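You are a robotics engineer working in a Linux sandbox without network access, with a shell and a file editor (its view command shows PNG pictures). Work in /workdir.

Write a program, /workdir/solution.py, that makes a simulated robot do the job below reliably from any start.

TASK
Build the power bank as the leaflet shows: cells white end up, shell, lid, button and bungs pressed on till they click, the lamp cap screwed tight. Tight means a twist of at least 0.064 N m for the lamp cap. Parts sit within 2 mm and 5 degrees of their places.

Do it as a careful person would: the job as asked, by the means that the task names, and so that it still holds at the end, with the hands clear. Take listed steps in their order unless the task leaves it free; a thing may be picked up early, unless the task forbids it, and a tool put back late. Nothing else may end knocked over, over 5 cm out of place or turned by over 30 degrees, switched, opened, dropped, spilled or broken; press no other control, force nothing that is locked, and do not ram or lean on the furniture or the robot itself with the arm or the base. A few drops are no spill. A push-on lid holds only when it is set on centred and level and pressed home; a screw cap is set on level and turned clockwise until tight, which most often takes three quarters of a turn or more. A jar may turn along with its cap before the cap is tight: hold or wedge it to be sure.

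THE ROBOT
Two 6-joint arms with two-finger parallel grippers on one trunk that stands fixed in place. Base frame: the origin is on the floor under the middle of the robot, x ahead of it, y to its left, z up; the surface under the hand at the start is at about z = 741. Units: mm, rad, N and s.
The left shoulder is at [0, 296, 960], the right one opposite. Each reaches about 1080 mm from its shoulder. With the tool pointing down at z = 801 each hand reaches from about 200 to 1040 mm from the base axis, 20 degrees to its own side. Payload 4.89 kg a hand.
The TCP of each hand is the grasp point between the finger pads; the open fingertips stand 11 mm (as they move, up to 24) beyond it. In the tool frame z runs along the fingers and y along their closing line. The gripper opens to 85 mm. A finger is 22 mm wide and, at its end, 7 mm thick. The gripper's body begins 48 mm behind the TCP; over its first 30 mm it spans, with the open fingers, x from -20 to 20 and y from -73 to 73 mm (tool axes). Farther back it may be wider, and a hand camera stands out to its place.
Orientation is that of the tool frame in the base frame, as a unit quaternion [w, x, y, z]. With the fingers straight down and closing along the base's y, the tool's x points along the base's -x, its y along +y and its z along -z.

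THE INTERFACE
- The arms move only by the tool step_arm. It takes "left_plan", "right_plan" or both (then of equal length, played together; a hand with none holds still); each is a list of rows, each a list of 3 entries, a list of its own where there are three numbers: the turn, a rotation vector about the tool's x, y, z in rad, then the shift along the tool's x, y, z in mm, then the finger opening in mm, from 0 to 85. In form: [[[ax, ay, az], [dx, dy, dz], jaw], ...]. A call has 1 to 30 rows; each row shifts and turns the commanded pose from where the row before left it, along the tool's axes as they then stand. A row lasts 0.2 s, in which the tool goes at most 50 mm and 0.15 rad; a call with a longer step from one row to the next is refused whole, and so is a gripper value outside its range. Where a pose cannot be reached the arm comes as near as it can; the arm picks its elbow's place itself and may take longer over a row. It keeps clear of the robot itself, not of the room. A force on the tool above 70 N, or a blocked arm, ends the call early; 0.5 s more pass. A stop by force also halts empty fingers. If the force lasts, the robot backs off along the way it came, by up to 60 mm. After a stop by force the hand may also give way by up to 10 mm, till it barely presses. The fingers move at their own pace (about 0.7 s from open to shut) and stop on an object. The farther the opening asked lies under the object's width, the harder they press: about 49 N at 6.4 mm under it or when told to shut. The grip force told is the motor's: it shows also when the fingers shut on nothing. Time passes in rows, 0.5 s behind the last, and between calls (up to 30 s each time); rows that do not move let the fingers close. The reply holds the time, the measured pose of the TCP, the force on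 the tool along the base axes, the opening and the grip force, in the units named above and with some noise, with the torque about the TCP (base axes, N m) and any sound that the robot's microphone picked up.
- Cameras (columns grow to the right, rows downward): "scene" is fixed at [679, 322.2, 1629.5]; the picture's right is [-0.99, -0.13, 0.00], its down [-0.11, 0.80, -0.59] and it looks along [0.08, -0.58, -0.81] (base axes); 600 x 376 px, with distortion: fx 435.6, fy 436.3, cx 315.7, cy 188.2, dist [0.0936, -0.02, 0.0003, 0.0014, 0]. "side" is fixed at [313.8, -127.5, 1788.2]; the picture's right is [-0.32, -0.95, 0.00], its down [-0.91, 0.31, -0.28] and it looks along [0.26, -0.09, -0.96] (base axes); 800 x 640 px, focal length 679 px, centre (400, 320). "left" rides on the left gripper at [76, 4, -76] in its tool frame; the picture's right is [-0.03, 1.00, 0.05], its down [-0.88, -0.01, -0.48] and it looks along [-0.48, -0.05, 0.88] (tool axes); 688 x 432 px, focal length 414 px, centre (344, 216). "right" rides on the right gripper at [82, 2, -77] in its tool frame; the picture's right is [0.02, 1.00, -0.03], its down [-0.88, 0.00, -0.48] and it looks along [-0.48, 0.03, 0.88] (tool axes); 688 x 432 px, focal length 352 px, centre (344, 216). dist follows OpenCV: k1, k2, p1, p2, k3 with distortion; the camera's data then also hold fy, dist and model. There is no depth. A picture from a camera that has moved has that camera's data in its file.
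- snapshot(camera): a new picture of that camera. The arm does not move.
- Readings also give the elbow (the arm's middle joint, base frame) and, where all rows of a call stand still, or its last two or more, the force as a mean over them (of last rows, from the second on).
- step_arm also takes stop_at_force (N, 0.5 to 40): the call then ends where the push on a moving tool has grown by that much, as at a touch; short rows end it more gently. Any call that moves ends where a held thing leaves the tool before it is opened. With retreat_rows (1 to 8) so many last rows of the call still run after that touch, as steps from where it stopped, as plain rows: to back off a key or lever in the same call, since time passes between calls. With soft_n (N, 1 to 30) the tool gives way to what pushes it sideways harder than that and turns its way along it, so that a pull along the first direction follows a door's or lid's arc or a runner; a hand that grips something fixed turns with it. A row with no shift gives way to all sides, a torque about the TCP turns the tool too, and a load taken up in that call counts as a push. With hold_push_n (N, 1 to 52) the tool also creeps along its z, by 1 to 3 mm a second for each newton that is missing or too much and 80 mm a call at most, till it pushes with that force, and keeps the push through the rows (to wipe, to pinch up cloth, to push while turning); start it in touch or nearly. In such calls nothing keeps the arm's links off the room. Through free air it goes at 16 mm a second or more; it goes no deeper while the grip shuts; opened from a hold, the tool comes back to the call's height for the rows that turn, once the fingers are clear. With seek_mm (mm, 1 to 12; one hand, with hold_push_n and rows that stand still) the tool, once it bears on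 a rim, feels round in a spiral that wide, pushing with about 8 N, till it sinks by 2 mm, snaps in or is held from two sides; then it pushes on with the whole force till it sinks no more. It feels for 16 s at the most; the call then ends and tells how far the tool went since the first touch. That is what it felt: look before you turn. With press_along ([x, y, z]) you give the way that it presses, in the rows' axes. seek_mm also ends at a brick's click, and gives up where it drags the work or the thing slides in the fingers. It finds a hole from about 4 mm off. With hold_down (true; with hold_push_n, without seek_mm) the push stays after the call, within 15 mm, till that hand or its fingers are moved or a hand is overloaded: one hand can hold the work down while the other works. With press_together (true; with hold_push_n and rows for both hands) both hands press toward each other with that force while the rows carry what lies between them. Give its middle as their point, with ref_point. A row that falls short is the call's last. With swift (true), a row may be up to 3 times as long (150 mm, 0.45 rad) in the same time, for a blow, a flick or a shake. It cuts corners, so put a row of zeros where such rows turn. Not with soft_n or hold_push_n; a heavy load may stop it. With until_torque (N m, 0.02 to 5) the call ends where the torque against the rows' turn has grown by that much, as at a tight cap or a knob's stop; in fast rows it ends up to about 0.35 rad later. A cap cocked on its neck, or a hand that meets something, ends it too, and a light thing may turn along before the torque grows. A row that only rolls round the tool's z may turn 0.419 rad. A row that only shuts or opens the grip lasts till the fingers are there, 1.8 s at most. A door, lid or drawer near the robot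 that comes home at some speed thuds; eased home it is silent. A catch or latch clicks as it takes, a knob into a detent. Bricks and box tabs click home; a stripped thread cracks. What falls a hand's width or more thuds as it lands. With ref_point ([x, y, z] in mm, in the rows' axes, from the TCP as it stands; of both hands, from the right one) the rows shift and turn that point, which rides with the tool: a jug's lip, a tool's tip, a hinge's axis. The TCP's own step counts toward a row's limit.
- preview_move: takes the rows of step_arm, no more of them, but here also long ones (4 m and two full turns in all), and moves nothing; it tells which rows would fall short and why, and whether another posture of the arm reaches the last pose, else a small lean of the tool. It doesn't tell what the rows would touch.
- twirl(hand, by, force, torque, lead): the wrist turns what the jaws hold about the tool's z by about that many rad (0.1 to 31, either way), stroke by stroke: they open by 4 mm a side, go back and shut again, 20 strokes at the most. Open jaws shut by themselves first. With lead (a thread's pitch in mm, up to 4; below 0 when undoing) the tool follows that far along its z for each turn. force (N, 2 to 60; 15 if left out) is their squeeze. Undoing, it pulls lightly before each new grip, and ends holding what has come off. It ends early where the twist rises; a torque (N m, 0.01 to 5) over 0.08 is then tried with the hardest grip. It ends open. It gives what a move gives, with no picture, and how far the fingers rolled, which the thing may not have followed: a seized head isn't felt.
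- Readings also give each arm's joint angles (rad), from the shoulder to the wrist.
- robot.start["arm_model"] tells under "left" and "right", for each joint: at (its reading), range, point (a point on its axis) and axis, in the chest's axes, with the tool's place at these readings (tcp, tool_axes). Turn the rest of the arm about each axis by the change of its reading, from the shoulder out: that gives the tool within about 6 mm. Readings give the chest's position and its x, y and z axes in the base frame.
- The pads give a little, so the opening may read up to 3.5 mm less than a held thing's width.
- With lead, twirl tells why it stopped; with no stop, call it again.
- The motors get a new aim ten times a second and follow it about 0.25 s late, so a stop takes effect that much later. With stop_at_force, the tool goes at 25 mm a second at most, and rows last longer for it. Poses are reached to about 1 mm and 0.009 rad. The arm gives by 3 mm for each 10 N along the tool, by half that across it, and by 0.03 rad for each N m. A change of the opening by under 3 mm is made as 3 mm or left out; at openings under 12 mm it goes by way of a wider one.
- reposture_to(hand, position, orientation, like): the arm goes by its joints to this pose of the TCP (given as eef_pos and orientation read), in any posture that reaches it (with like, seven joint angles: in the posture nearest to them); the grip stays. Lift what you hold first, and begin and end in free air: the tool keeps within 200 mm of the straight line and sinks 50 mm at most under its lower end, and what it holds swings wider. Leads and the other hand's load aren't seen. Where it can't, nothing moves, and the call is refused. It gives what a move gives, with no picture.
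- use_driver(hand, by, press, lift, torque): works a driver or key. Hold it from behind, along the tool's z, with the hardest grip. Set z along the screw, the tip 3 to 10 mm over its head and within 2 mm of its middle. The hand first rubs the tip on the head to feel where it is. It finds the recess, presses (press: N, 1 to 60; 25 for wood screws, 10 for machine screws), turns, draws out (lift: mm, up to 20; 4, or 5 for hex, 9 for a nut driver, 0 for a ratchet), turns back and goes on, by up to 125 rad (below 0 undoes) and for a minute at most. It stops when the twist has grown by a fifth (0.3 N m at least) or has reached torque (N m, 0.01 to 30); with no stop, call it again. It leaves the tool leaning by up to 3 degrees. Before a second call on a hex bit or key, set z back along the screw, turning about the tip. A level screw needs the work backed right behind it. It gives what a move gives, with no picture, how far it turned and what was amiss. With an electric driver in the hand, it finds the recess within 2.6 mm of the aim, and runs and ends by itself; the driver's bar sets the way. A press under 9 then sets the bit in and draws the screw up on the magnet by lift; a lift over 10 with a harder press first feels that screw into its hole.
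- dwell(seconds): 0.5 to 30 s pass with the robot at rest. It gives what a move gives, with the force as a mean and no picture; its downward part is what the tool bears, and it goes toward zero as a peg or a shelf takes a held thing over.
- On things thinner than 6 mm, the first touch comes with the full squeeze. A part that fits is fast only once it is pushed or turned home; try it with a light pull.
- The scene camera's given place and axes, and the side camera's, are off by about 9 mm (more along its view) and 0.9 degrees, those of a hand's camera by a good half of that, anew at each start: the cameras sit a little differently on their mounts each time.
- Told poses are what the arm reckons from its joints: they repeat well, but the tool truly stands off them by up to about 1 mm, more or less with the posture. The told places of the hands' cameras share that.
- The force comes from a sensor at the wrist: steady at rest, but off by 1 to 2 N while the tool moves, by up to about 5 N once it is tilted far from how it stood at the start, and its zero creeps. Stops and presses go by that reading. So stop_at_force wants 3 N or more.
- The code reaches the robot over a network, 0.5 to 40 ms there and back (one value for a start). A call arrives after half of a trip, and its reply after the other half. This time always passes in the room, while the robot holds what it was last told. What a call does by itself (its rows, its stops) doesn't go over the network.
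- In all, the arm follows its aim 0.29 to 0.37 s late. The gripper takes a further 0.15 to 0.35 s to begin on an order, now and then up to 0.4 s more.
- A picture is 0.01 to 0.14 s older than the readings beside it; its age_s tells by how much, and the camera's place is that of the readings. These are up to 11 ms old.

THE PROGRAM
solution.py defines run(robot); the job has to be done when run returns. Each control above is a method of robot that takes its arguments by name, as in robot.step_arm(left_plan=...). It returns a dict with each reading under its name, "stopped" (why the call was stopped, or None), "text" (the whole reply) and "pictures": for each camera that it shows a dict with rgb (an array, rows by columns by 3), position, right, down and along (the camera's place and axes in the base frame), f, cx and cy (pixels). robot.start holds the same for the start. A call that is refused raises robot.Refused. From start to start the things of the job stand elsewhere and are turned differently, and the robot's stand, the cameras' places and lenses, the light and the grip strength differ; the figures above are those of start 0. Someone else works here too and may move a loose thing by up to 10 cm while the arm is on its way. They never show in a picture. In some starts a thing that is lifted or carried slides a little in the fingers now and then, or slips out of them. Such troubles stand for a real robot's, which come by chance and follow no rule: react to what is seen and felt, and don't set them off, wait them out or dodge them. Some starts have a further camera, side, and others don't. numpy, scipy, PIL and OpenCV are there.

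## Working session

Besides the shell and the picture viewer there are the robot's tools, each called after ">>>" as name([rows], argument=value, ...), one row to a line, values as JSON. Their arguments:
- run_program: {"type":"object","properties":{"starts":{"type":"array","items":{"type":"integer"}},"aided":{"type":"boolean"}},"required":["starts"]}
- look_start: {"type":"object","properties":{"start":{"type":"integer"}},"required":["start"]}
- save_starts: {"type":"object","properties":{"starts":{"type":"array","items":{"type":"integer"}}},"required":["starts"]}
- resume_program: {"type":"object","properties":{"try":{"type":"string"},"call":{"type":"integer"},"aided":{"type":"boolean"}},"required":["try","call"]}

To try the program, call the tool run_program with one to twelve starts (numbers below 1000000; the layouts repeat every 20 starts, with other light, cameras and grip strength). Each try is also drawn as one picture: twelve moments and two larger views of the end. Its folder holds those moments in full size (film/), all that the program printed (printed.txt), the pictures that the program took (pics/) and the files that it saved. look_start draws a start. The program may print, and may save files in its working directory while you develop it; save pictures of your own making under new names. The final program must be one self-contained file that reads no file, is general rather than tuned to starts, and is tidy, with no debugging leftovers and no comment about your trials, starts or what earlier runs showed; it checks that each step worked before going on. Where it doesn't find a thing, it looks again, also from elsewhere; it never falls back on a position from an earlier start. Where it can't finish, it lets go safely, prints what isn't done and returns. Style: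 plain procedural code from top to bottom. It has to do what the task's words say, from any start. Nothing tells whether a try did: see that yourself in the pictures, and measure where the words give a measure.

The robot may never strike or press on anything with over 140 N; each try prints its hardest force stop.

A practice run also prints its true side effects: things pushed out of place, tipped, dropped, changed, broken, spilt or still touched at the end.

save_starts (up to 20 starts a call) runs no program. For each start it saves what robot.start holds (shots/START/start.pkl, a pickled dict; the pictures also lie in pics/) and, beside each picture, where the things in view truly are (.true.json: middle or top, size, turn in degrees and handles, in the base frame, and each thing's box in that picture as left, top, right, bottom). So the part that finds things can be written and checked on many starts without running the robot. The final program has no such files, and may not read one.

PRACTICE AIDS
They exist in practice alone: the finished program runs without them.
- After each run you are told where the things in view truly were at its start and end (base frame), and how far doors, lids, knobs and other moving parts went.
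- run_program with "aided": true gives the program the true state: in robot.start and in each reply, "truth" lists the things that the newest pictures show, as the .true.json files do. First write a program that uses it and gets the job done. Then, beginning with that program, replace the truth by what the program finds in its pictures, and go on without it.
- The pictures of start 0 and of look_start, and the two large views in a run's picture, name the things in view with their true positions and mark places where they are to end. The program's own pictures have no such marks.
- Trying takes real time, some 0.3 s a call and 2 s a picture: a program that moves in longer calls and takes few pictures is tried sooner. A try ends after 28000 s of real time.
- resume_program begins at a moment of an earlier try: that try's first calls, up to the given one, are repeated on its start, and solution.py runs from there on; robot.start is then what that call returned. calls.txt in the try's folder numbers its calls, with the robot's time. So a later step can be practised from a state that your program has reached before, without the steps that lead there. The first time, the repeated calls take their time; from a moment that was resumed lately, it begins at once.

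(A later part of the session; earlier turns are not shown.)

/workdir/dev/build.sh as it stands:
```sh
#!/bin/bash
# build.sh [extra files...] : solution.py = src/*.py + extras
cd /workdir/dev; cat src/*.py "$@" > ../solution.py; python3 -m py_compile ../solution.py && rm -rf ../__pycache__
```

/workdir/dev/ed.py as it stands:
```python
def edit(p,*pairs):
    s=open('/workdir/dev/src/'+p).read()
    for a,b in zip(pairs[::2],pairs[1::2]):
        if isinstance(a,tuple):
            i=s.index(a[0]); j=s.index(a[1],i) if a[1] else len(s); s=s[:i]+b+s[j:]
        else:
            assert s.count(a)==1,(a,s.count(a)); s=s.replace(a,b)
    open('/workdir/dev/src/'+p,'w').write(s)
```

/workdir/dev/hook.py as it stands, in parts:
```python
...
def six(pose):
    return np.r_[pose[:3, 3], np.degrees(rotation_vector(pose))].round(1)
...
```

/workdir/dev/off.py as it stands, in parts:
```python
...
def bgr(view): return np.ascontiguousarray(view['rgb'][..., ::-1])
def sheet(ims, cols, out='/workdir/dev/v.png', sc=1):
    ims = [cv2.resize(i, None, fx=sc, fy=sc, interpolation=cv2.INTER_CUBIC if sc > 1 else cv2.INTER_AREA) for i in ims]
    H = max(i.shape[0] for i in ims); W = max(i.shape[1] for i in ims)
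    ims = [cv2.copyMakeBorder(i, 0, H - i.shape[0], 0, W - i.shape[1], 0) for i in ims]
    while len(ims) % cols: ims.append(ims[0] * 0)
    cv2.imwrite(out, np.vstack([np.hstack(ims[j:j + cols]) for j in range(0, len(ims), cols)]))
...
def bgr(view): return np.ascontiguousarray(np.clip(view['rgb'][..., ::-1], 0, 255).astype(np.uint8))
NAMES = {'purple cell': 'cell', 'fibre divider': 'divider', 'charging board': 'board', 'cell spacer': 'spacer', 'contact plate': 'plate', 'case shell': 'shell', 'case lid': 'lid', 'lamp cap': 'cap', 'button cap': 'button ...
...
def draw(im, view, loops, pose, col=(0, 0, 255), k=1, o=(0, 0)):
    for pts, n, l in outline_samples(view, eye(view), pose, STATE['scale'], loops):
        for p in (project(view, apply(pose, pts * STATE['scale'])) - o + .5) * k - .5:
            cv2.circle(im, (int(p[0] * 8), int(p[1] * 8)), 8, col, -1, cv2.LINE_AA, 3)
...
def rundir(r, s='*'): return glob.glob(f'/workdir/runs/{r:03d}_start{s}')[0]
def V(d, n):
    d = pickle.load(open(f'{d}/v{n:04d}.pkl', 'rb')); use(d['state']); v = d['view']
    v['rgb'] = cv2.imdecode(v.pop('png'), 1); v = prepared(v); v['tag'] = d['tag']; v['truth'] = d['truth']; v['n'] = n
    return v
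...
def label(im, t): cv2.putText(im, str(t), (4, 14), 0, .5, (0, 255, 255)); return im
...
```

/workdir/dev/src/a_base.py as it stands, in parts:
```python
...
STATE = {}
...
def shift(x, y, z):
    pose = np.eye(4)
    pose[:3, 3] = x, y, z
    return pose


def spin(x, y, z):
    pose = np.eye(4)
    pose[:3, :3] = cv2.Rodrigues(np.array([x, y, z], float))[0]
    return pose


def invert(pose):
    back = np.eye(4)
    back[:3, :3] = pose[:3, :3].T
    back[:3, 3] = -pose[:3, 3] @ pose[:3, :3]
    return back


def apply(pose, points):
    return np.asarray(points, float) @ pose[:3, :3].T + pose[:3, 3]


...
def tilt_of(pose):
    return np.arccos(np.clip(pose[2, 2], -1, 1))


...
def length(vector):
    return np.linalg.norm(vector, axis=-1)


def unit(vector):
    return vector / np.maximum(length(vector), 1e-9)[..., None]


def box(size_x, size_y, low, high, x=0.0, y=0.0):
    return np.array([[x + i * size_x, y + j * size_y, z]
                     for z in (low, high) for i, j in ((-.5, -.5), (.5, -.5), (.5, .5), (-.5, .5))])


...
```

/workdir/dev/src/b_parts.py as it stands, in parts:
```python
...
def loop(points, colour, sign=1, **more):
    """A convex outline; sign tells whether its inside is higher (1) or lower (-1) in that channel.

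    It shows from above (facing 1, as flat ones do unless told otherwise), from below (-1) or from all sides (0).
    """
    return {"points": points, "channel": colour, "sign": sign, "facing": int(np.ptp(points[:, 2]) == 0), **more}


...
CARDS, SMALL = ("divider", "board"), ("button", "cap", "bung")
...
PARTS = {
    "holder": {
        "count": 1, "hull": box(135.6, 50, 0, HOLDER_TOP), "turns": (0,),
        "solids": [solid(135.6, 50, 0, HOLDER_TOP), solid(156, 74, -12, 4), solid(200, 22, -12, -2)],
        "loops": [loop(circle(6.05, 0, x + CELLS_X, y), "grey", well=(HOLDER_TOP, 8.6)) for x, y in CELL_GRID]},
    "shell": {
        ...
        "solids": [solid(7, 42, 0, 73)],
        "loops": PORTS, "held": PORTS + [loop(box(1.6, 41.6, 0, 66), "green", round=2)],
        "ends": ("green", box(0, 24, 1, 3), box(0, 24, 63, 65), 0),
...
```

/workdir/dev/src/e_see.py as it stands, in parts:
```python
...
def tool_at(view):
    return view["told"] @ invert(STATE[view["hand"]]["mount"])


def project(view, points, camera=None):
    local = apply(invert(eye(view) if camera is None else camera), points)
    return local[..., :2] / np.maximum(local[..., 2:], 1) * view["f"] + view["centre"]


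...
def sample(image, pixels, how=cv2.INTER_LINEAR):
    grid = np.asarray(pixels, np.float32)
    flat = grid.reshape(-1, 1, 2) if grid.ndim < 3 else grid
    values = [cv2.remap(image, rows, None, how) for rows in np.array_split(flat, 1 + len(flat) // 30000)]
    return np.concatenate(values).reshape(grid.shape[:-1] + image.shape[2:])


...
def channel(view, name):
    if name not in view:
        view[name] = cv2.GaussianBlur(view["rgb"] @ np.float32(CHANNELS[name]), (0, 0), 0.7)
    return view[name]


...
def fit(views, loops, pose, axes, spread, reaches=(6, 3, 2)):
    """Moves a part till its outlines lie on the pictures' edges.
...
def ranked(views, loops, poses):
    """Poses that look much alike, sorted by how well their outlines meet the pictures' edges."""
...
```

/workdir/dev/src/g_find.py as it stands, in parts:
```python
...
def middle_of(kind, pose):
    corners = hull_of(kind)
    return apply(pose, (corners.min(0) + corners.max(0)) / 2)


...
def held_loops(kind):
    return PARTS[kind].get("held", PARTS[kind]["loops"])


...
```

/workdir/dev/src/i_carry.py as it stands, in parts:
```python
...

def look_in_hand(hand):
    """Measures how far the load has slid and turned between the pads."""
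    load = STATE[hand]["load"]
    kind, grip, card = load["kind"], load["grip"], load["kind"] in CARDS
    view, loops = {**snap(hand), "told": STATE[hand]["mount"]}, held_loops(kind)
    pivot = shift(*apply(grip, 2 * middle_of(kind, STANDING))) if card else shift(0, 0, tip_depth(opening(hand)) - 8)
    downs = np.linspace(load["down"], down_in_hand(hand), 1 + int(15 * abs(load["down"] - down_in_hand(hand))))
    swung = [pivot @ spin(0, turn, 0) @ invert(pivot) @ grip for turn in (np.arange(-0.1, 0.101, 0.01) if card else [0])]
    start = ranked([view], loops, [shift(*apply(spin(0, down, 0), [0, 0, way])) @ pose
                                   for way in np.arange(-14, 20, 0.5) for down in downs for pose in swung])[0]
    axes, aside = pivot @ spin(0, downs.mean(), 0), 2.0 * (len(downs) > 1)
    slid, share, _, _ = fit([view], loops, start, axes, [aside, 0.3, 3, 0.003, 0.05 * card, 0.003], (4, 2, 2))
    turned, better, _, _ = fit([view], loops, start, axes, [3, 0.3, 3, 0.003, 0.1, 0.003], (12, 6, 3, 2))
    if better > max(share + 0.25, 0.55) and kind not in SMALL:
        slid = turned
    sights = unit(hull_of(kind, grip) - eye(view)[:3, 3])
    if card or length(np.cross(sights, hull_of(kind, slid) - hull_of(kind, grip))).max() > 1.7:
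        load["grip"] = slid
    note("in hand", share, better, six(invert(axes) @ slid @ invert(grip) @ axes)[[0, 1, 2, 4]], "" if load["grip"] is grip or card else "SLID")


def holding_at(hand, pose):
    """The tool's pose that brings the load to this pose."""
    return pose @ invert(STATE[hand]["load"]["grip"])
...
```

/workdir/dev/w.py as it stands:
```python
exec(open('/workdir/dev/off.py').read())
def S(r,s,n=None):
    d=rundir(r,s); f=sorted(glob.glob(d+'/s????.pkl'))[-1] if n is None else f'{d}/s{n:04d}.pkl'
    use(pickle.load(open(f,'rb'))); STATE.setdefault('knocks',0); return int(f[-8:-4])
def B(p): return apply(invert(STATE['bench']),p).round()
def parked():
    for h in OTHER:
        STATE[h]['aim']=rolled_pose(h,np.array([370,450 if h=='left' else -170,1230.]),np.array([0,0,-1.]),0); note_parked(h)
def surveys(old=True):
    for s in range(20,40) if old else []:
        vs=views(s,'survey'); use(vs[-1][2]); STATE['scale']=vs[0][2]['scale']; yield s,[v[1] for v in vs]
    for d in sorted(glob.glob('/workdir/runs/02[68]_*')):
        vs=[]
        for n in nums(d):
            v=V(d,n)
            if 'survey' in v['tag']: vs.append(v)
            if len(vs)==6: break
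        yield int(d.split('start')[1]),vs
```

```bash
cd /workdir/dev; cat > h1.py <<'E'
# h1.py run,start,n ... : replay in-hand looks
exec(open('/workdir/dev/w.py').read())
ims=[]
for a in sys.argv[1:]:
    r,s,n=a.split(','); d=rundir(int(r),s); v=V(d,int(n)); h=v['hand']; L=STATE[h]['load']; k=L['kind']
    t=[t for t in v['truth'] or [] if NAMES.get(t['name'])==k]
    def snap(hand): return v
    g0=L['grip']; look_in_hand(h); im=bgr(v)
    for g,c in ((g0,(0,255,0)),(L['grip'],(0,0,255))):
        draw(im,v,held_loops(k),tool_at(v)@g,c); p=invert(STATE[h]['reckoning'])@tool_at(v)@g
        if t: tt=min(t,key=lambda t:length(middle_of(k,p)-t['centre'])); print(a,k,middle_of(k,p)-tt['centre'],np.degrees(tilt_of(p)).round(1),tt['tilt'])
    ims.append(label(im,a))
sheet(ims,2,sc=0.9)
E
python3 h1.py 43,104,412 43,104,450
```

```text
  in hand 0.55 0.56 [0.2 0.7 7.9 7. ] 
43,104,412 board [0.62 0.14 0.8 ] 89.9 90
43,104,412 board [ 0.42  0.75 -2.54] 96.9 90
  in hand 0.38 0.38 [12.7  0.4 14.9  2.6] 
43,104,450 board [-0.41  0.54  1.93] 0.3 1
43,104,450 board [ -0.92   0.35 -17.52] 2.6 1
```

View /workdir/dev/v.png

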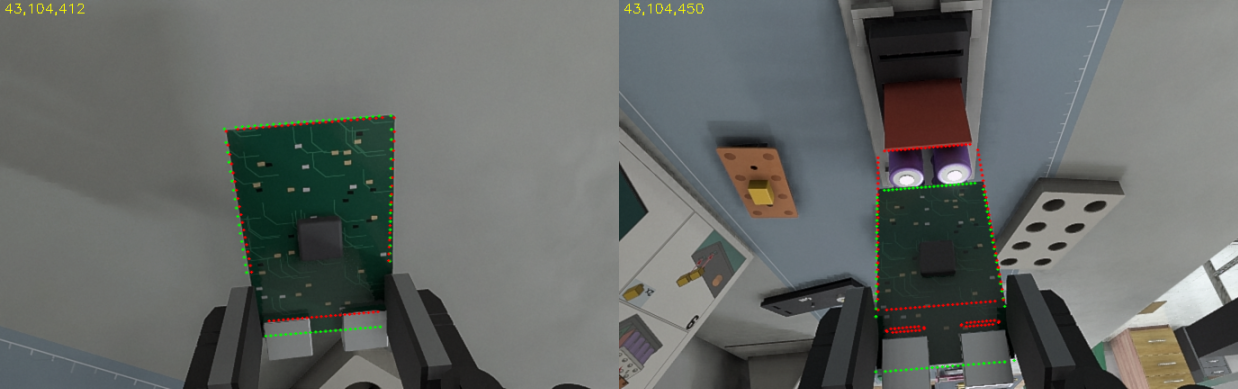

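```bash
cd /workdir/dev; cat > h2.py <<'E'
# replay all in-hand looks against the truth
exec(open('/workdir/dev/w.py').read())
from multiprocessing import Pool
NOTE=[]
def note(*a): NOTE.append(a)
def job(d):
    out=[]
    for l in open(d+'/notes.txt'):
        if ' in hand ' in l:
            n=int(l.split()[0])
            try: v=V(d,n)
            except Exception: continue
            h=v['hand']; L=STATE[h]['load']; k=L['kind']
            if 'down' not in L or (len(sys.argv)>2 and k not in sys.argv[2:]): continue
            t=[t for t in v['truth'] or [] if NAMES.get(t['name'])==k]
            globals()['snap']=lambda hand: v
            g0=L['grip']; look_in_hand(h); e=[]
            for g in (g0,L['grip']):
                p=invert(STATE[h]['reckoning'])@tool_at(v)@g
                if t: tt=min(t,key=lambda t:length(middle_of(k,p)-t['centre'])); e.append(middle_of(k,p)-tt['centre'])
            if e and length(e[0])<40: out.append((d.split('/')[-1],n,k,L['hold']['tilt'],e[0],e[1],NOTE[-1][1:]))
    return out
if __name__=='__main__':
    R=sum(Pool(4).map(job,sorted(d for p in sys.argv[1].split(',') for d in glob.glob(f'/workdir/runs/{p}_*'))),[])
    for k in PARTS:
        r=[x for x in R if x[2]==k]
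        if r: print(k,len(r),'rms',np.sqrt(np.mean([x[5]**2 for x in r],0)))
    for x in R:
        if length(x[5])>3.5 or length(x[4])>3.5: print(*x[:6],*[np.round(a,2) if not isinstance(a,str) else a for a in x[6]])
E
nproc; time python3 h2.py '03[1-9],04[0-3]'; python3 - <<'E'
exec(open('/workdir/dev/w.py').read())
v=V(rundir(43,104),412); L=STATE['right']['load']
for z in range(56,68,1): print(z, sample(channel(v,'grey'),project(v,apply(tool_at(v)@L['grip'],np.array([[x,y,z] for x in (-3.5,3.5) for y in (-12,12)])*STATE['scale']))))
E
```

```text
2
shell 26 rms [1.56 1.27 2.66]
lid 18 rms [0.48 0.75 1.2 ]
spacer 19 rms [0.57 0.83 3.39]
plate 18 rms [0.65 0.76 0.94]
cell 97 rms [0.52 0.54 1.12]
divider 17 rms [0.57 0.93 1.42]
board 36 rms [0.5  1.33 3.49]
cap 18 rms [0.62 0.87 3.12]
button 24 rms [0.72 0.58 0.78]
031_start100 325 spacer 0.5 [-0.31 -0.27 -3.56] [-0.31 -0.27 -3.56] 0.34 0.51 [ 0.   0.7 -0.2 -0. ] 
031_start101 219 cell 0 [-0.52 -0.47  8.82] [-0.3  -0.27 -2.87] 0.94 1.0 [-0.   0.  11.7 -0. ] SLID
031_start101 280 cell 0 [ 0.12 -0.22  9.71] [ 0.12 -0.28 -2.45] 0.99 0.98 [-0.  -0.1 12.2  0. ] SLID
031_start101 358 spacer 0.5 [-0.63 -0.79 -6.28] [-0.63 -0.79 -6.28] 0.35 0.56 [ 0.   0.2 -2.3 -0. ] 
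031_start101 411 spacer 0 [-0.17  0.02 -2.06] [-0.02 -0.02 -4.38] 0.44 0.45 [-0.  -0.1  2.3  0. ] SLID
031_start101 583 cap 0 [ 0.71  0.22 -4.19] [ 0.71  0.22 -4.19] 0.72 0.76 [-0.  -0.1  0.8  0. ] 
031_start105 338 board -0.2 [ 1.33 -3.11 -1.21] [ 0.3   0.33 -2.06] 0.75 0.75 [-1.8  0.1  1.  -3. ] 
031_start105 419 spacer 0 [-0.28 -0.97 -3.78] [-0.28 -0.97 -3.78] 0.49 0.53 [-0.  -0.2 -1.1  0. ] 
031_start105 539 shell 0 [-0.01  0.1  -0.97] [ 0.25  0.16 -4.87] 0.74 0.78 [ 0.  -0.3  3.9  0. ] SLID
031_start109 406 shell 0 [ 1.   -0.65  0.72] [  0.79   1.29 -10.55] 0.24 0.77 [-2.2  0.4 11.3  0.5] SLID
031_start110 354 spacer 0 [ 0.02 -0.72 -3.48] [ 0.02 -0.72 -3.48] 0.42 0.47 [-0.  -0.5 -0.9 -0. ] 
031_start110 444 shell -0.7 [-5.69  4.38 -0.9 ] [-6.85  5.01  2.41] 0.93 0.93 [-1.6 -0.1 -3.4 -0. ] SLID
031_start110 456 shell -0.7 [-6.94  5.14  2.94] [-0.11  0.28  2.48] 1.0 1.0 [-5.6 -0.1  6.2 -0. ] SLID
031_start111 280 divider 0.5 [-0.14  0.42 -0.87] [-0.36 -0.73 -3.61] 1.0 1.0 [-0.  -0.3  2.8 -1.9] 
031_start111 396 spacer 0 [-0.53 -0.43 -4.02] [-0.53 -0.43 -4.02] 0.44 0.46 [-0.  -0.3  0.4  0. ] 
036_start104 346 spacer 0 [-0.21  0.33  5.18] [-0.21  0.33  5.18] 0.4 0.4 [ 0.   0.2 -0.8  0. ] 
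036_start104 393 spacer 1.0 [-1.8   2.98  2.32] [-1.18  1.84  0.74] 0.54 0.55 [ 0.4  0.1  2.  -0. ] SLID
036_start104 535 cap -0.2 [ 0.87  2.11 -0.4 ] [ -0.25   0.6  -10.42] 0.56 0.66 [-3.9  0.2  9.4 -0. ] SLID
042_start104 585 board 1.0 [-0.6   2.28  2.72] [-0.65  2.2   2.79] 0.69 0.69 [-0.3 -0.2  0.2  0.5] 
043_start104 450 board 1.0 [-0.41  0.54  1.93] [ -0.92   0.35 -17.52] 0.38 0.38 [12.7  0.4 14.9  2.6] 
56 [37.5  45.79 15.55 28.2 ]
57 [35.04 45.54 36.45 24.81]
58 [ 35.79  44.3  114.08  39.54]
59 [ 35.71  44.7  117.68 113.99]
60 [ 27.34  45.68 119.79 115.82]
61 [ 22.01  31.86 120.16 117.22]
62 [ 17.56  29.04 120.59 117.32]
63 [ 55.68  23.98 123.43 117.01]
64 [108.2   40.9  125.61 117.22]
65 [119.83 107.6  125.48 117.51]
66 [119.92 117.61 125.87 117.88]
67 [121.43 117.9  125.91 118.72]
real	0m28.432s
user	0m37.238s
sys	0m1.865s
```

```bash
cd /workdir/dev; python3 - <<'E'
from ed import edit
edit('b_parts.py','loop(box(1.6, 41.6, 0, 66), "green", round=2)','loop(box(1.6, 41.6, 0, 60), "green", round=2)')
edit('i_carry.py',('''    start = ranked([view], loops, [shift(*apply(spin(0, down''','''    sights = unit('''),'''    axes, aside = pivot @ spin(0, downs.mean(), 0), 2.0 * (len(downs) > 1)
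    slid, best = grip, 0.0
    for ways, doubt in ((np.arange(-2, 2.1, 0.5), 0), (np.arange(-14, 20, 0.5), 0.08)):
        start = ranked([view], loops, [shift(*apply(spin(0, down, 0), [0, 0, way])) @ pose
                                       for way in ways for down in downs for pose in swung])[0]
        pose, share, _, _ = fit([view], loops, start, axes, [aside, 0.3, 3, 0.003, 0.05 * card, 0.003], (4, 2, 2))
        note("  share", share, six(invert(axes) @ pose @ invert(grip) @ axes)[[0, 1, 2, 4]])
        if share - doubt > best:
            slid, best = pose, share
    turned, share, _, _ = fit([view], loops, start, axes, [3, 0.3, 3, 0.003, 0.1, 0.003], (12, 6, 3, 2))
    if share > max(best + 0.25, 0.55) and kind not in SMALL:
        slid = turned
''','note("in hand", share, better,','note("in hand", best, share,')
E
sed -i 's/NOTE\[-1\]\[1:\]))/(NOTE[-3][1],NOTE[-2][1])+NOTE[-1][2:]))/' h2.py; python3 h2.py '03[1-9],04[0-3]' | grep -v "^031.* spacer"; python3 h1.py 31,109,406 31,105,539 36,104,535 31,110,444 >/dev/null
```

```text
shell 26 rms [2.08 1.62 2.69]
lid 18 rms [0.48 0.74 1.23]
spacer 19 rms [0.52 0.83 3.36]
plate 18 rms [0.65 0.76 0.94]
cell 97 rms [0.52 0.54 1.12]
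divider 17 rms [0.57 0.91 1.41]
board 36 rms [0.5  1.24 1.96]
cap 18 rms [0.65 0.99 1.93]
button 24 rms [0.72 0.58 0.78]
031_start101 219 cell 0 [-0.52 -0.47  8.82] [-0.3  -0.27 -2.87] 0.46 0.94 1.0 [-0.   0.  11.7 -0. ] SLID
031_start101 280 cell 0 [ 0.12 -0.22  9.71] [ 0.12 -0.28 -2.45] 0.39 0.99 0.98 [-0.  -0.1 12.2  0. ] SLID
031_start101 583 cap 0 [ 0.71  0.22 -4.19] [ 0.71  0.22 -4.19] 0.72 0.72 0.76 [-0.  -0.1  0.8  0. ] 
031_start105 338 board -0.2 [ 1.33 -3.11 -1.21] [ 0.3   0.18 -1.95] 0.77 0.77 0.76 [-1.6  0.1  0.9 -3.1] 
031_start105 539 shell 0 [-0.01  0.1  -0.97] [ 0.24  0.16 -4.83] 0.78 0.74 0.78 [ 0.  -0.3  3.9 -0. ] SLID
031_start109 406 shell 0 [ 1.   -0.65  0.72] [  0.79   1.29 -10.55] 0.49 0.24 0.77 [-2.2  0.4 11.3  0.5] SLID
031_start110 444 shell -0.7 [-5.69  4.38 -0.9 ] [-6.85  5.01  2.41] 0.57 0.93 0.93 [-1.6 -0.1 -3.4 -0. ] SLID
031_start110 456 shell -0.7 [-6.94  5.14  2.94] [-6.94  5.14  2.94] 0.93 1.0 1.0 [-1.   0.   1.1 -0. ] 
031_start111 280 divider 0.5 [-0.14  0.42 -0.87] [-0.37 -0.72 -3.57] 1.0 1.0 1.0 [-0.  -0.3  2.7 -1.9] 
036_start104 346 spacer 0 [-0.21  0.33  5.18] [-0.21  0.33  5.18] 0.4 0.4 0.4 [ 0.   0.2 -0.8  0. ] 
036_start104 393 spacer 1.0 [-1.8   2.98  2.32] [-1.16  1.82  0.75] 0.54 0.54 0.55 [ 0.4  0.1  2.  -0. ] SLID
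042_start104 585 board 1.0 [-0.6   2.28  2.72] [-0.65  2.23  2.69] 0.71 0.71 0.63 [-0.1 -0.2  0.2  0.3] 
042_start104 923 board 1.0 [-0.71  1.42  2.85] [-0.69  1.79  3.07] 0.72 0.72 0.72 [-0.5  0.   0.2  1.2] 
```

View /workdir/dev/v.png

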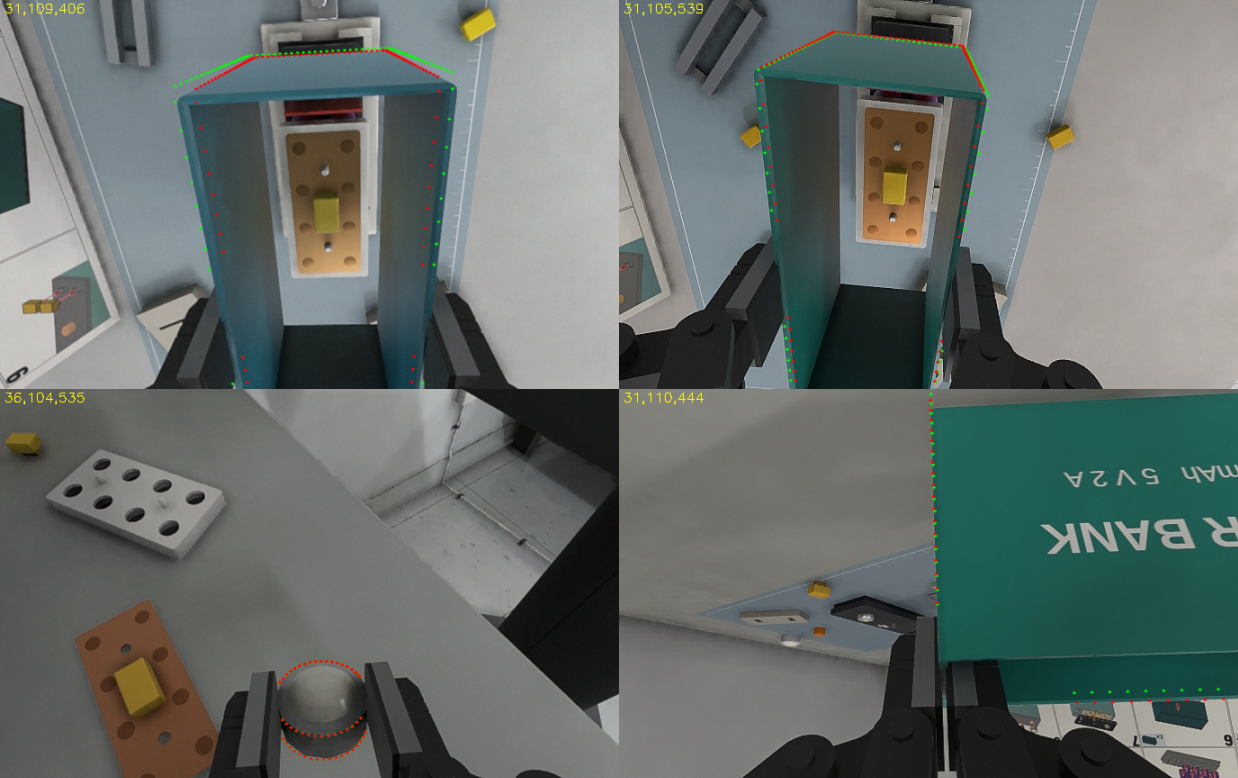

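```bash
cd /workdir/dev; python3 - <<'E'
from ed import edit
edit('i_carry.py','turned, share, _, _ = fit([view], loops, start,','turned, share, _, _ = fit([view], loops, slid,','''        note("  share", share, six(invert(axes) @ pose @ invert(grip) @ axes)[[0, 1, 2, 4]])
''','')
E
sed -i 's/(NOTE\[-3\]\[1\],NOTE\[-2\]\[1\])+NOTE\[-1\]\[2:\]))/NOTE[-1][1:]))/' h2.py; python3 h2.py '03[1-9],04[0-3]' | grep -v "^031.* spacer" | grep -E "rms|shell|lid|plate"; ./build.sh hook.py; cp -r src src_043
```

```text
shell 26 rms [2.21 1.61 2.9 ]
lid 18 rms [0.48 0.74 1.23]
spacer 19 rms [0.52 0.83 3.36]
plate 18 rms [0.65 0.76 0.94]
cell 97 rms [0.52 0.54 1.12]
divider 17 rms [0.57 0.91 1.41]
board 36 rms [0.5  1.24 1.96]
cap 18 rms [0.65 0.99 1.93]
button 24 rms [0.72 0.58 0.78]
031_start105 539 shell 0 [-0.01  0.1  -0.97] [ 0.24  0.16 -4.83] 0.78 0.78 [ 0.  -0.3  3.9 -0. ] SLID
031_start109 406 shell 0 [ 1.   -0.65  0.72] [ 4.1  -0.89 11.92] 0.49 0.68 [ -0.   -3.1 -11.2  -0. ] SLID
031_start110 444 shell -0.7 [-5.69  4.38 -0.9 ] [-6.85  5.01  2.41] 0.93 0.89 [-1.6 -0.1 -3.4 -0. ] SLID
031_start110 456 shell -0.7 [-6.94  5.14  2.94] [-6.94  5.14  2.94] 0.93 0.93 [-1.   0.   1.1 -0. ] 
```

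```bash
cd /workdir/dev; python3 - <<'E'
exec(open('/workdir/dev/w.py').read())
v=V(rundir(31,109),406); L=STATE['right']['load']; g0=L['grip']
def snap(h): return v
look_in_hand('right')
c=channel(v,'teal'); im=cv2.cvtColor(np.uint8(np.clip(c*3+60,0,255)),cv2.COLOR_GRAY2BGR)
for g,col in ((g0,(0,255,0)),(L['grip'],(0,0,255))): draw(im,v,held_loops('shell'),tool_at(v)@g,col)
sheet([bgr(v),im],2); print(STATE['scale'], six(STATE['right']['error']))
E
grep -E "^(39|40|41|42)[0-9] " ../runs/031_start109/notes.txt | cut -c1-150
```

```text
  in hand 0.49 0.68 [ -0.   -3.1 -11.2  -0. ] SLID
0.9959339314380916 [ 1.4 -1.1  6.9  0.4  0.1  0. ]
392 SEEN plate 0.88 [ 0.1 -0.1 -0.5  0.   0.   0.1]
396 shell right 0 0 cost 0.97 share 0.67 [ 0.1 -1.3 -0.9  0.   0.   0. ] z -0.48
402 last look 0.45
403 grip 0.02 [0.1, 0.3, 0.9]
406 in hand 0.24 0.77 [-2.2  0.4 11.3  0.5] SLID
414 down 0 0 -8.9 None
415 press 22 [-0.9, 1.5, 21.6] [ 0.05  0.32 -3.09] []
416 press 28 [-1.1, 2.5, 26.8] [-0.2 -0.3 -0.3] []
417 press 34 [4.1, 5.8, 32.3] [-0.1  0.7 -1. ] ['snap']
417 in -12.44
424 SEEN shell 0.64 [-0.5 -0.  -0.7  0.   0.   0. ]
428 lid right 0 0 cost 0.9 share 0.95 [ 1.1  0.5  1.3  0.   0.  -0. ] z -0.52
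```

View /workdir/dev/v.png

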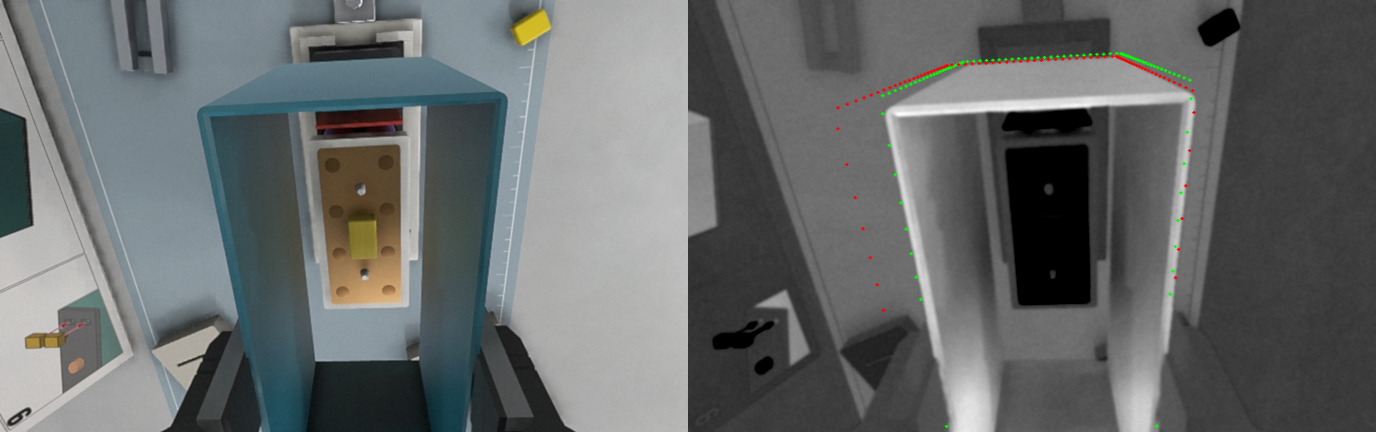

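```bash
cd /workdir/dev; python3 - <<'E'
from ed import edit
edit('i_carry.py','''def look_in_hand(hand):
    """Measures how far the load has slid and turned between the pads."""''','''def look_in_hand(hand, bumped):
    """Measures how far the load has slid between the pads and, if it may have been bumped, how far it has turned."""''',
'''[3, 0.3, 3, 0.003, 0.1, 0.003], (12, 6, 3, 2))
    if share > max(best + 0.25, 0.55) and kind not in SMALL:''','''[3, 0, 3, 0, 0.1, 0], (12, 6, 3, 2))
    if bumped and share > max(best + 0.25, 0.55) and kind not in SMALL:''','''            look_in_hand(hand)''','''            look_in_hand(hand, tried > 0)''')
E
sed -i 's/look_in_hand(h)/look_in_hand(h,True)/' h1.py h2.py;  python3 h2.py '03[1-9],04[0-3]' shell; ./build.sh hook.py; python3 -m pyflakes ../solution.py 2>&1 | head
```

```text
shell 26 rms [2.2  1.6  2.89]
031_start105 539 shell 0 [-0.01  0.1  -0.97] [ 0.24  0.16 -4.83] 0.78 0.74 [ 0.  -0.3  3.9 -0. ] SLID
031_start109 406 shell 0 [ 1.   -0.65  0.72] [ 4.1  -0.89 11.92] 0.49 0.6 [ -0.   -3.1 -11.2  -0. ] SLID
031_start110 444 shell -0.7 [-5.69  4.38 -0.9 ] [-6.85  5.01  2.41] 0.93 0.93 [-1.6 -0.1 -3.4 -0. ] SLID
031_start110 456 shell -0.7 [-6.94  5.14  2.94] [-6.94  5.14  2.94] 0.93 0.93 [-1.   0.   1.1 -0. ] 
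python3.13: No module named pyflakes
```

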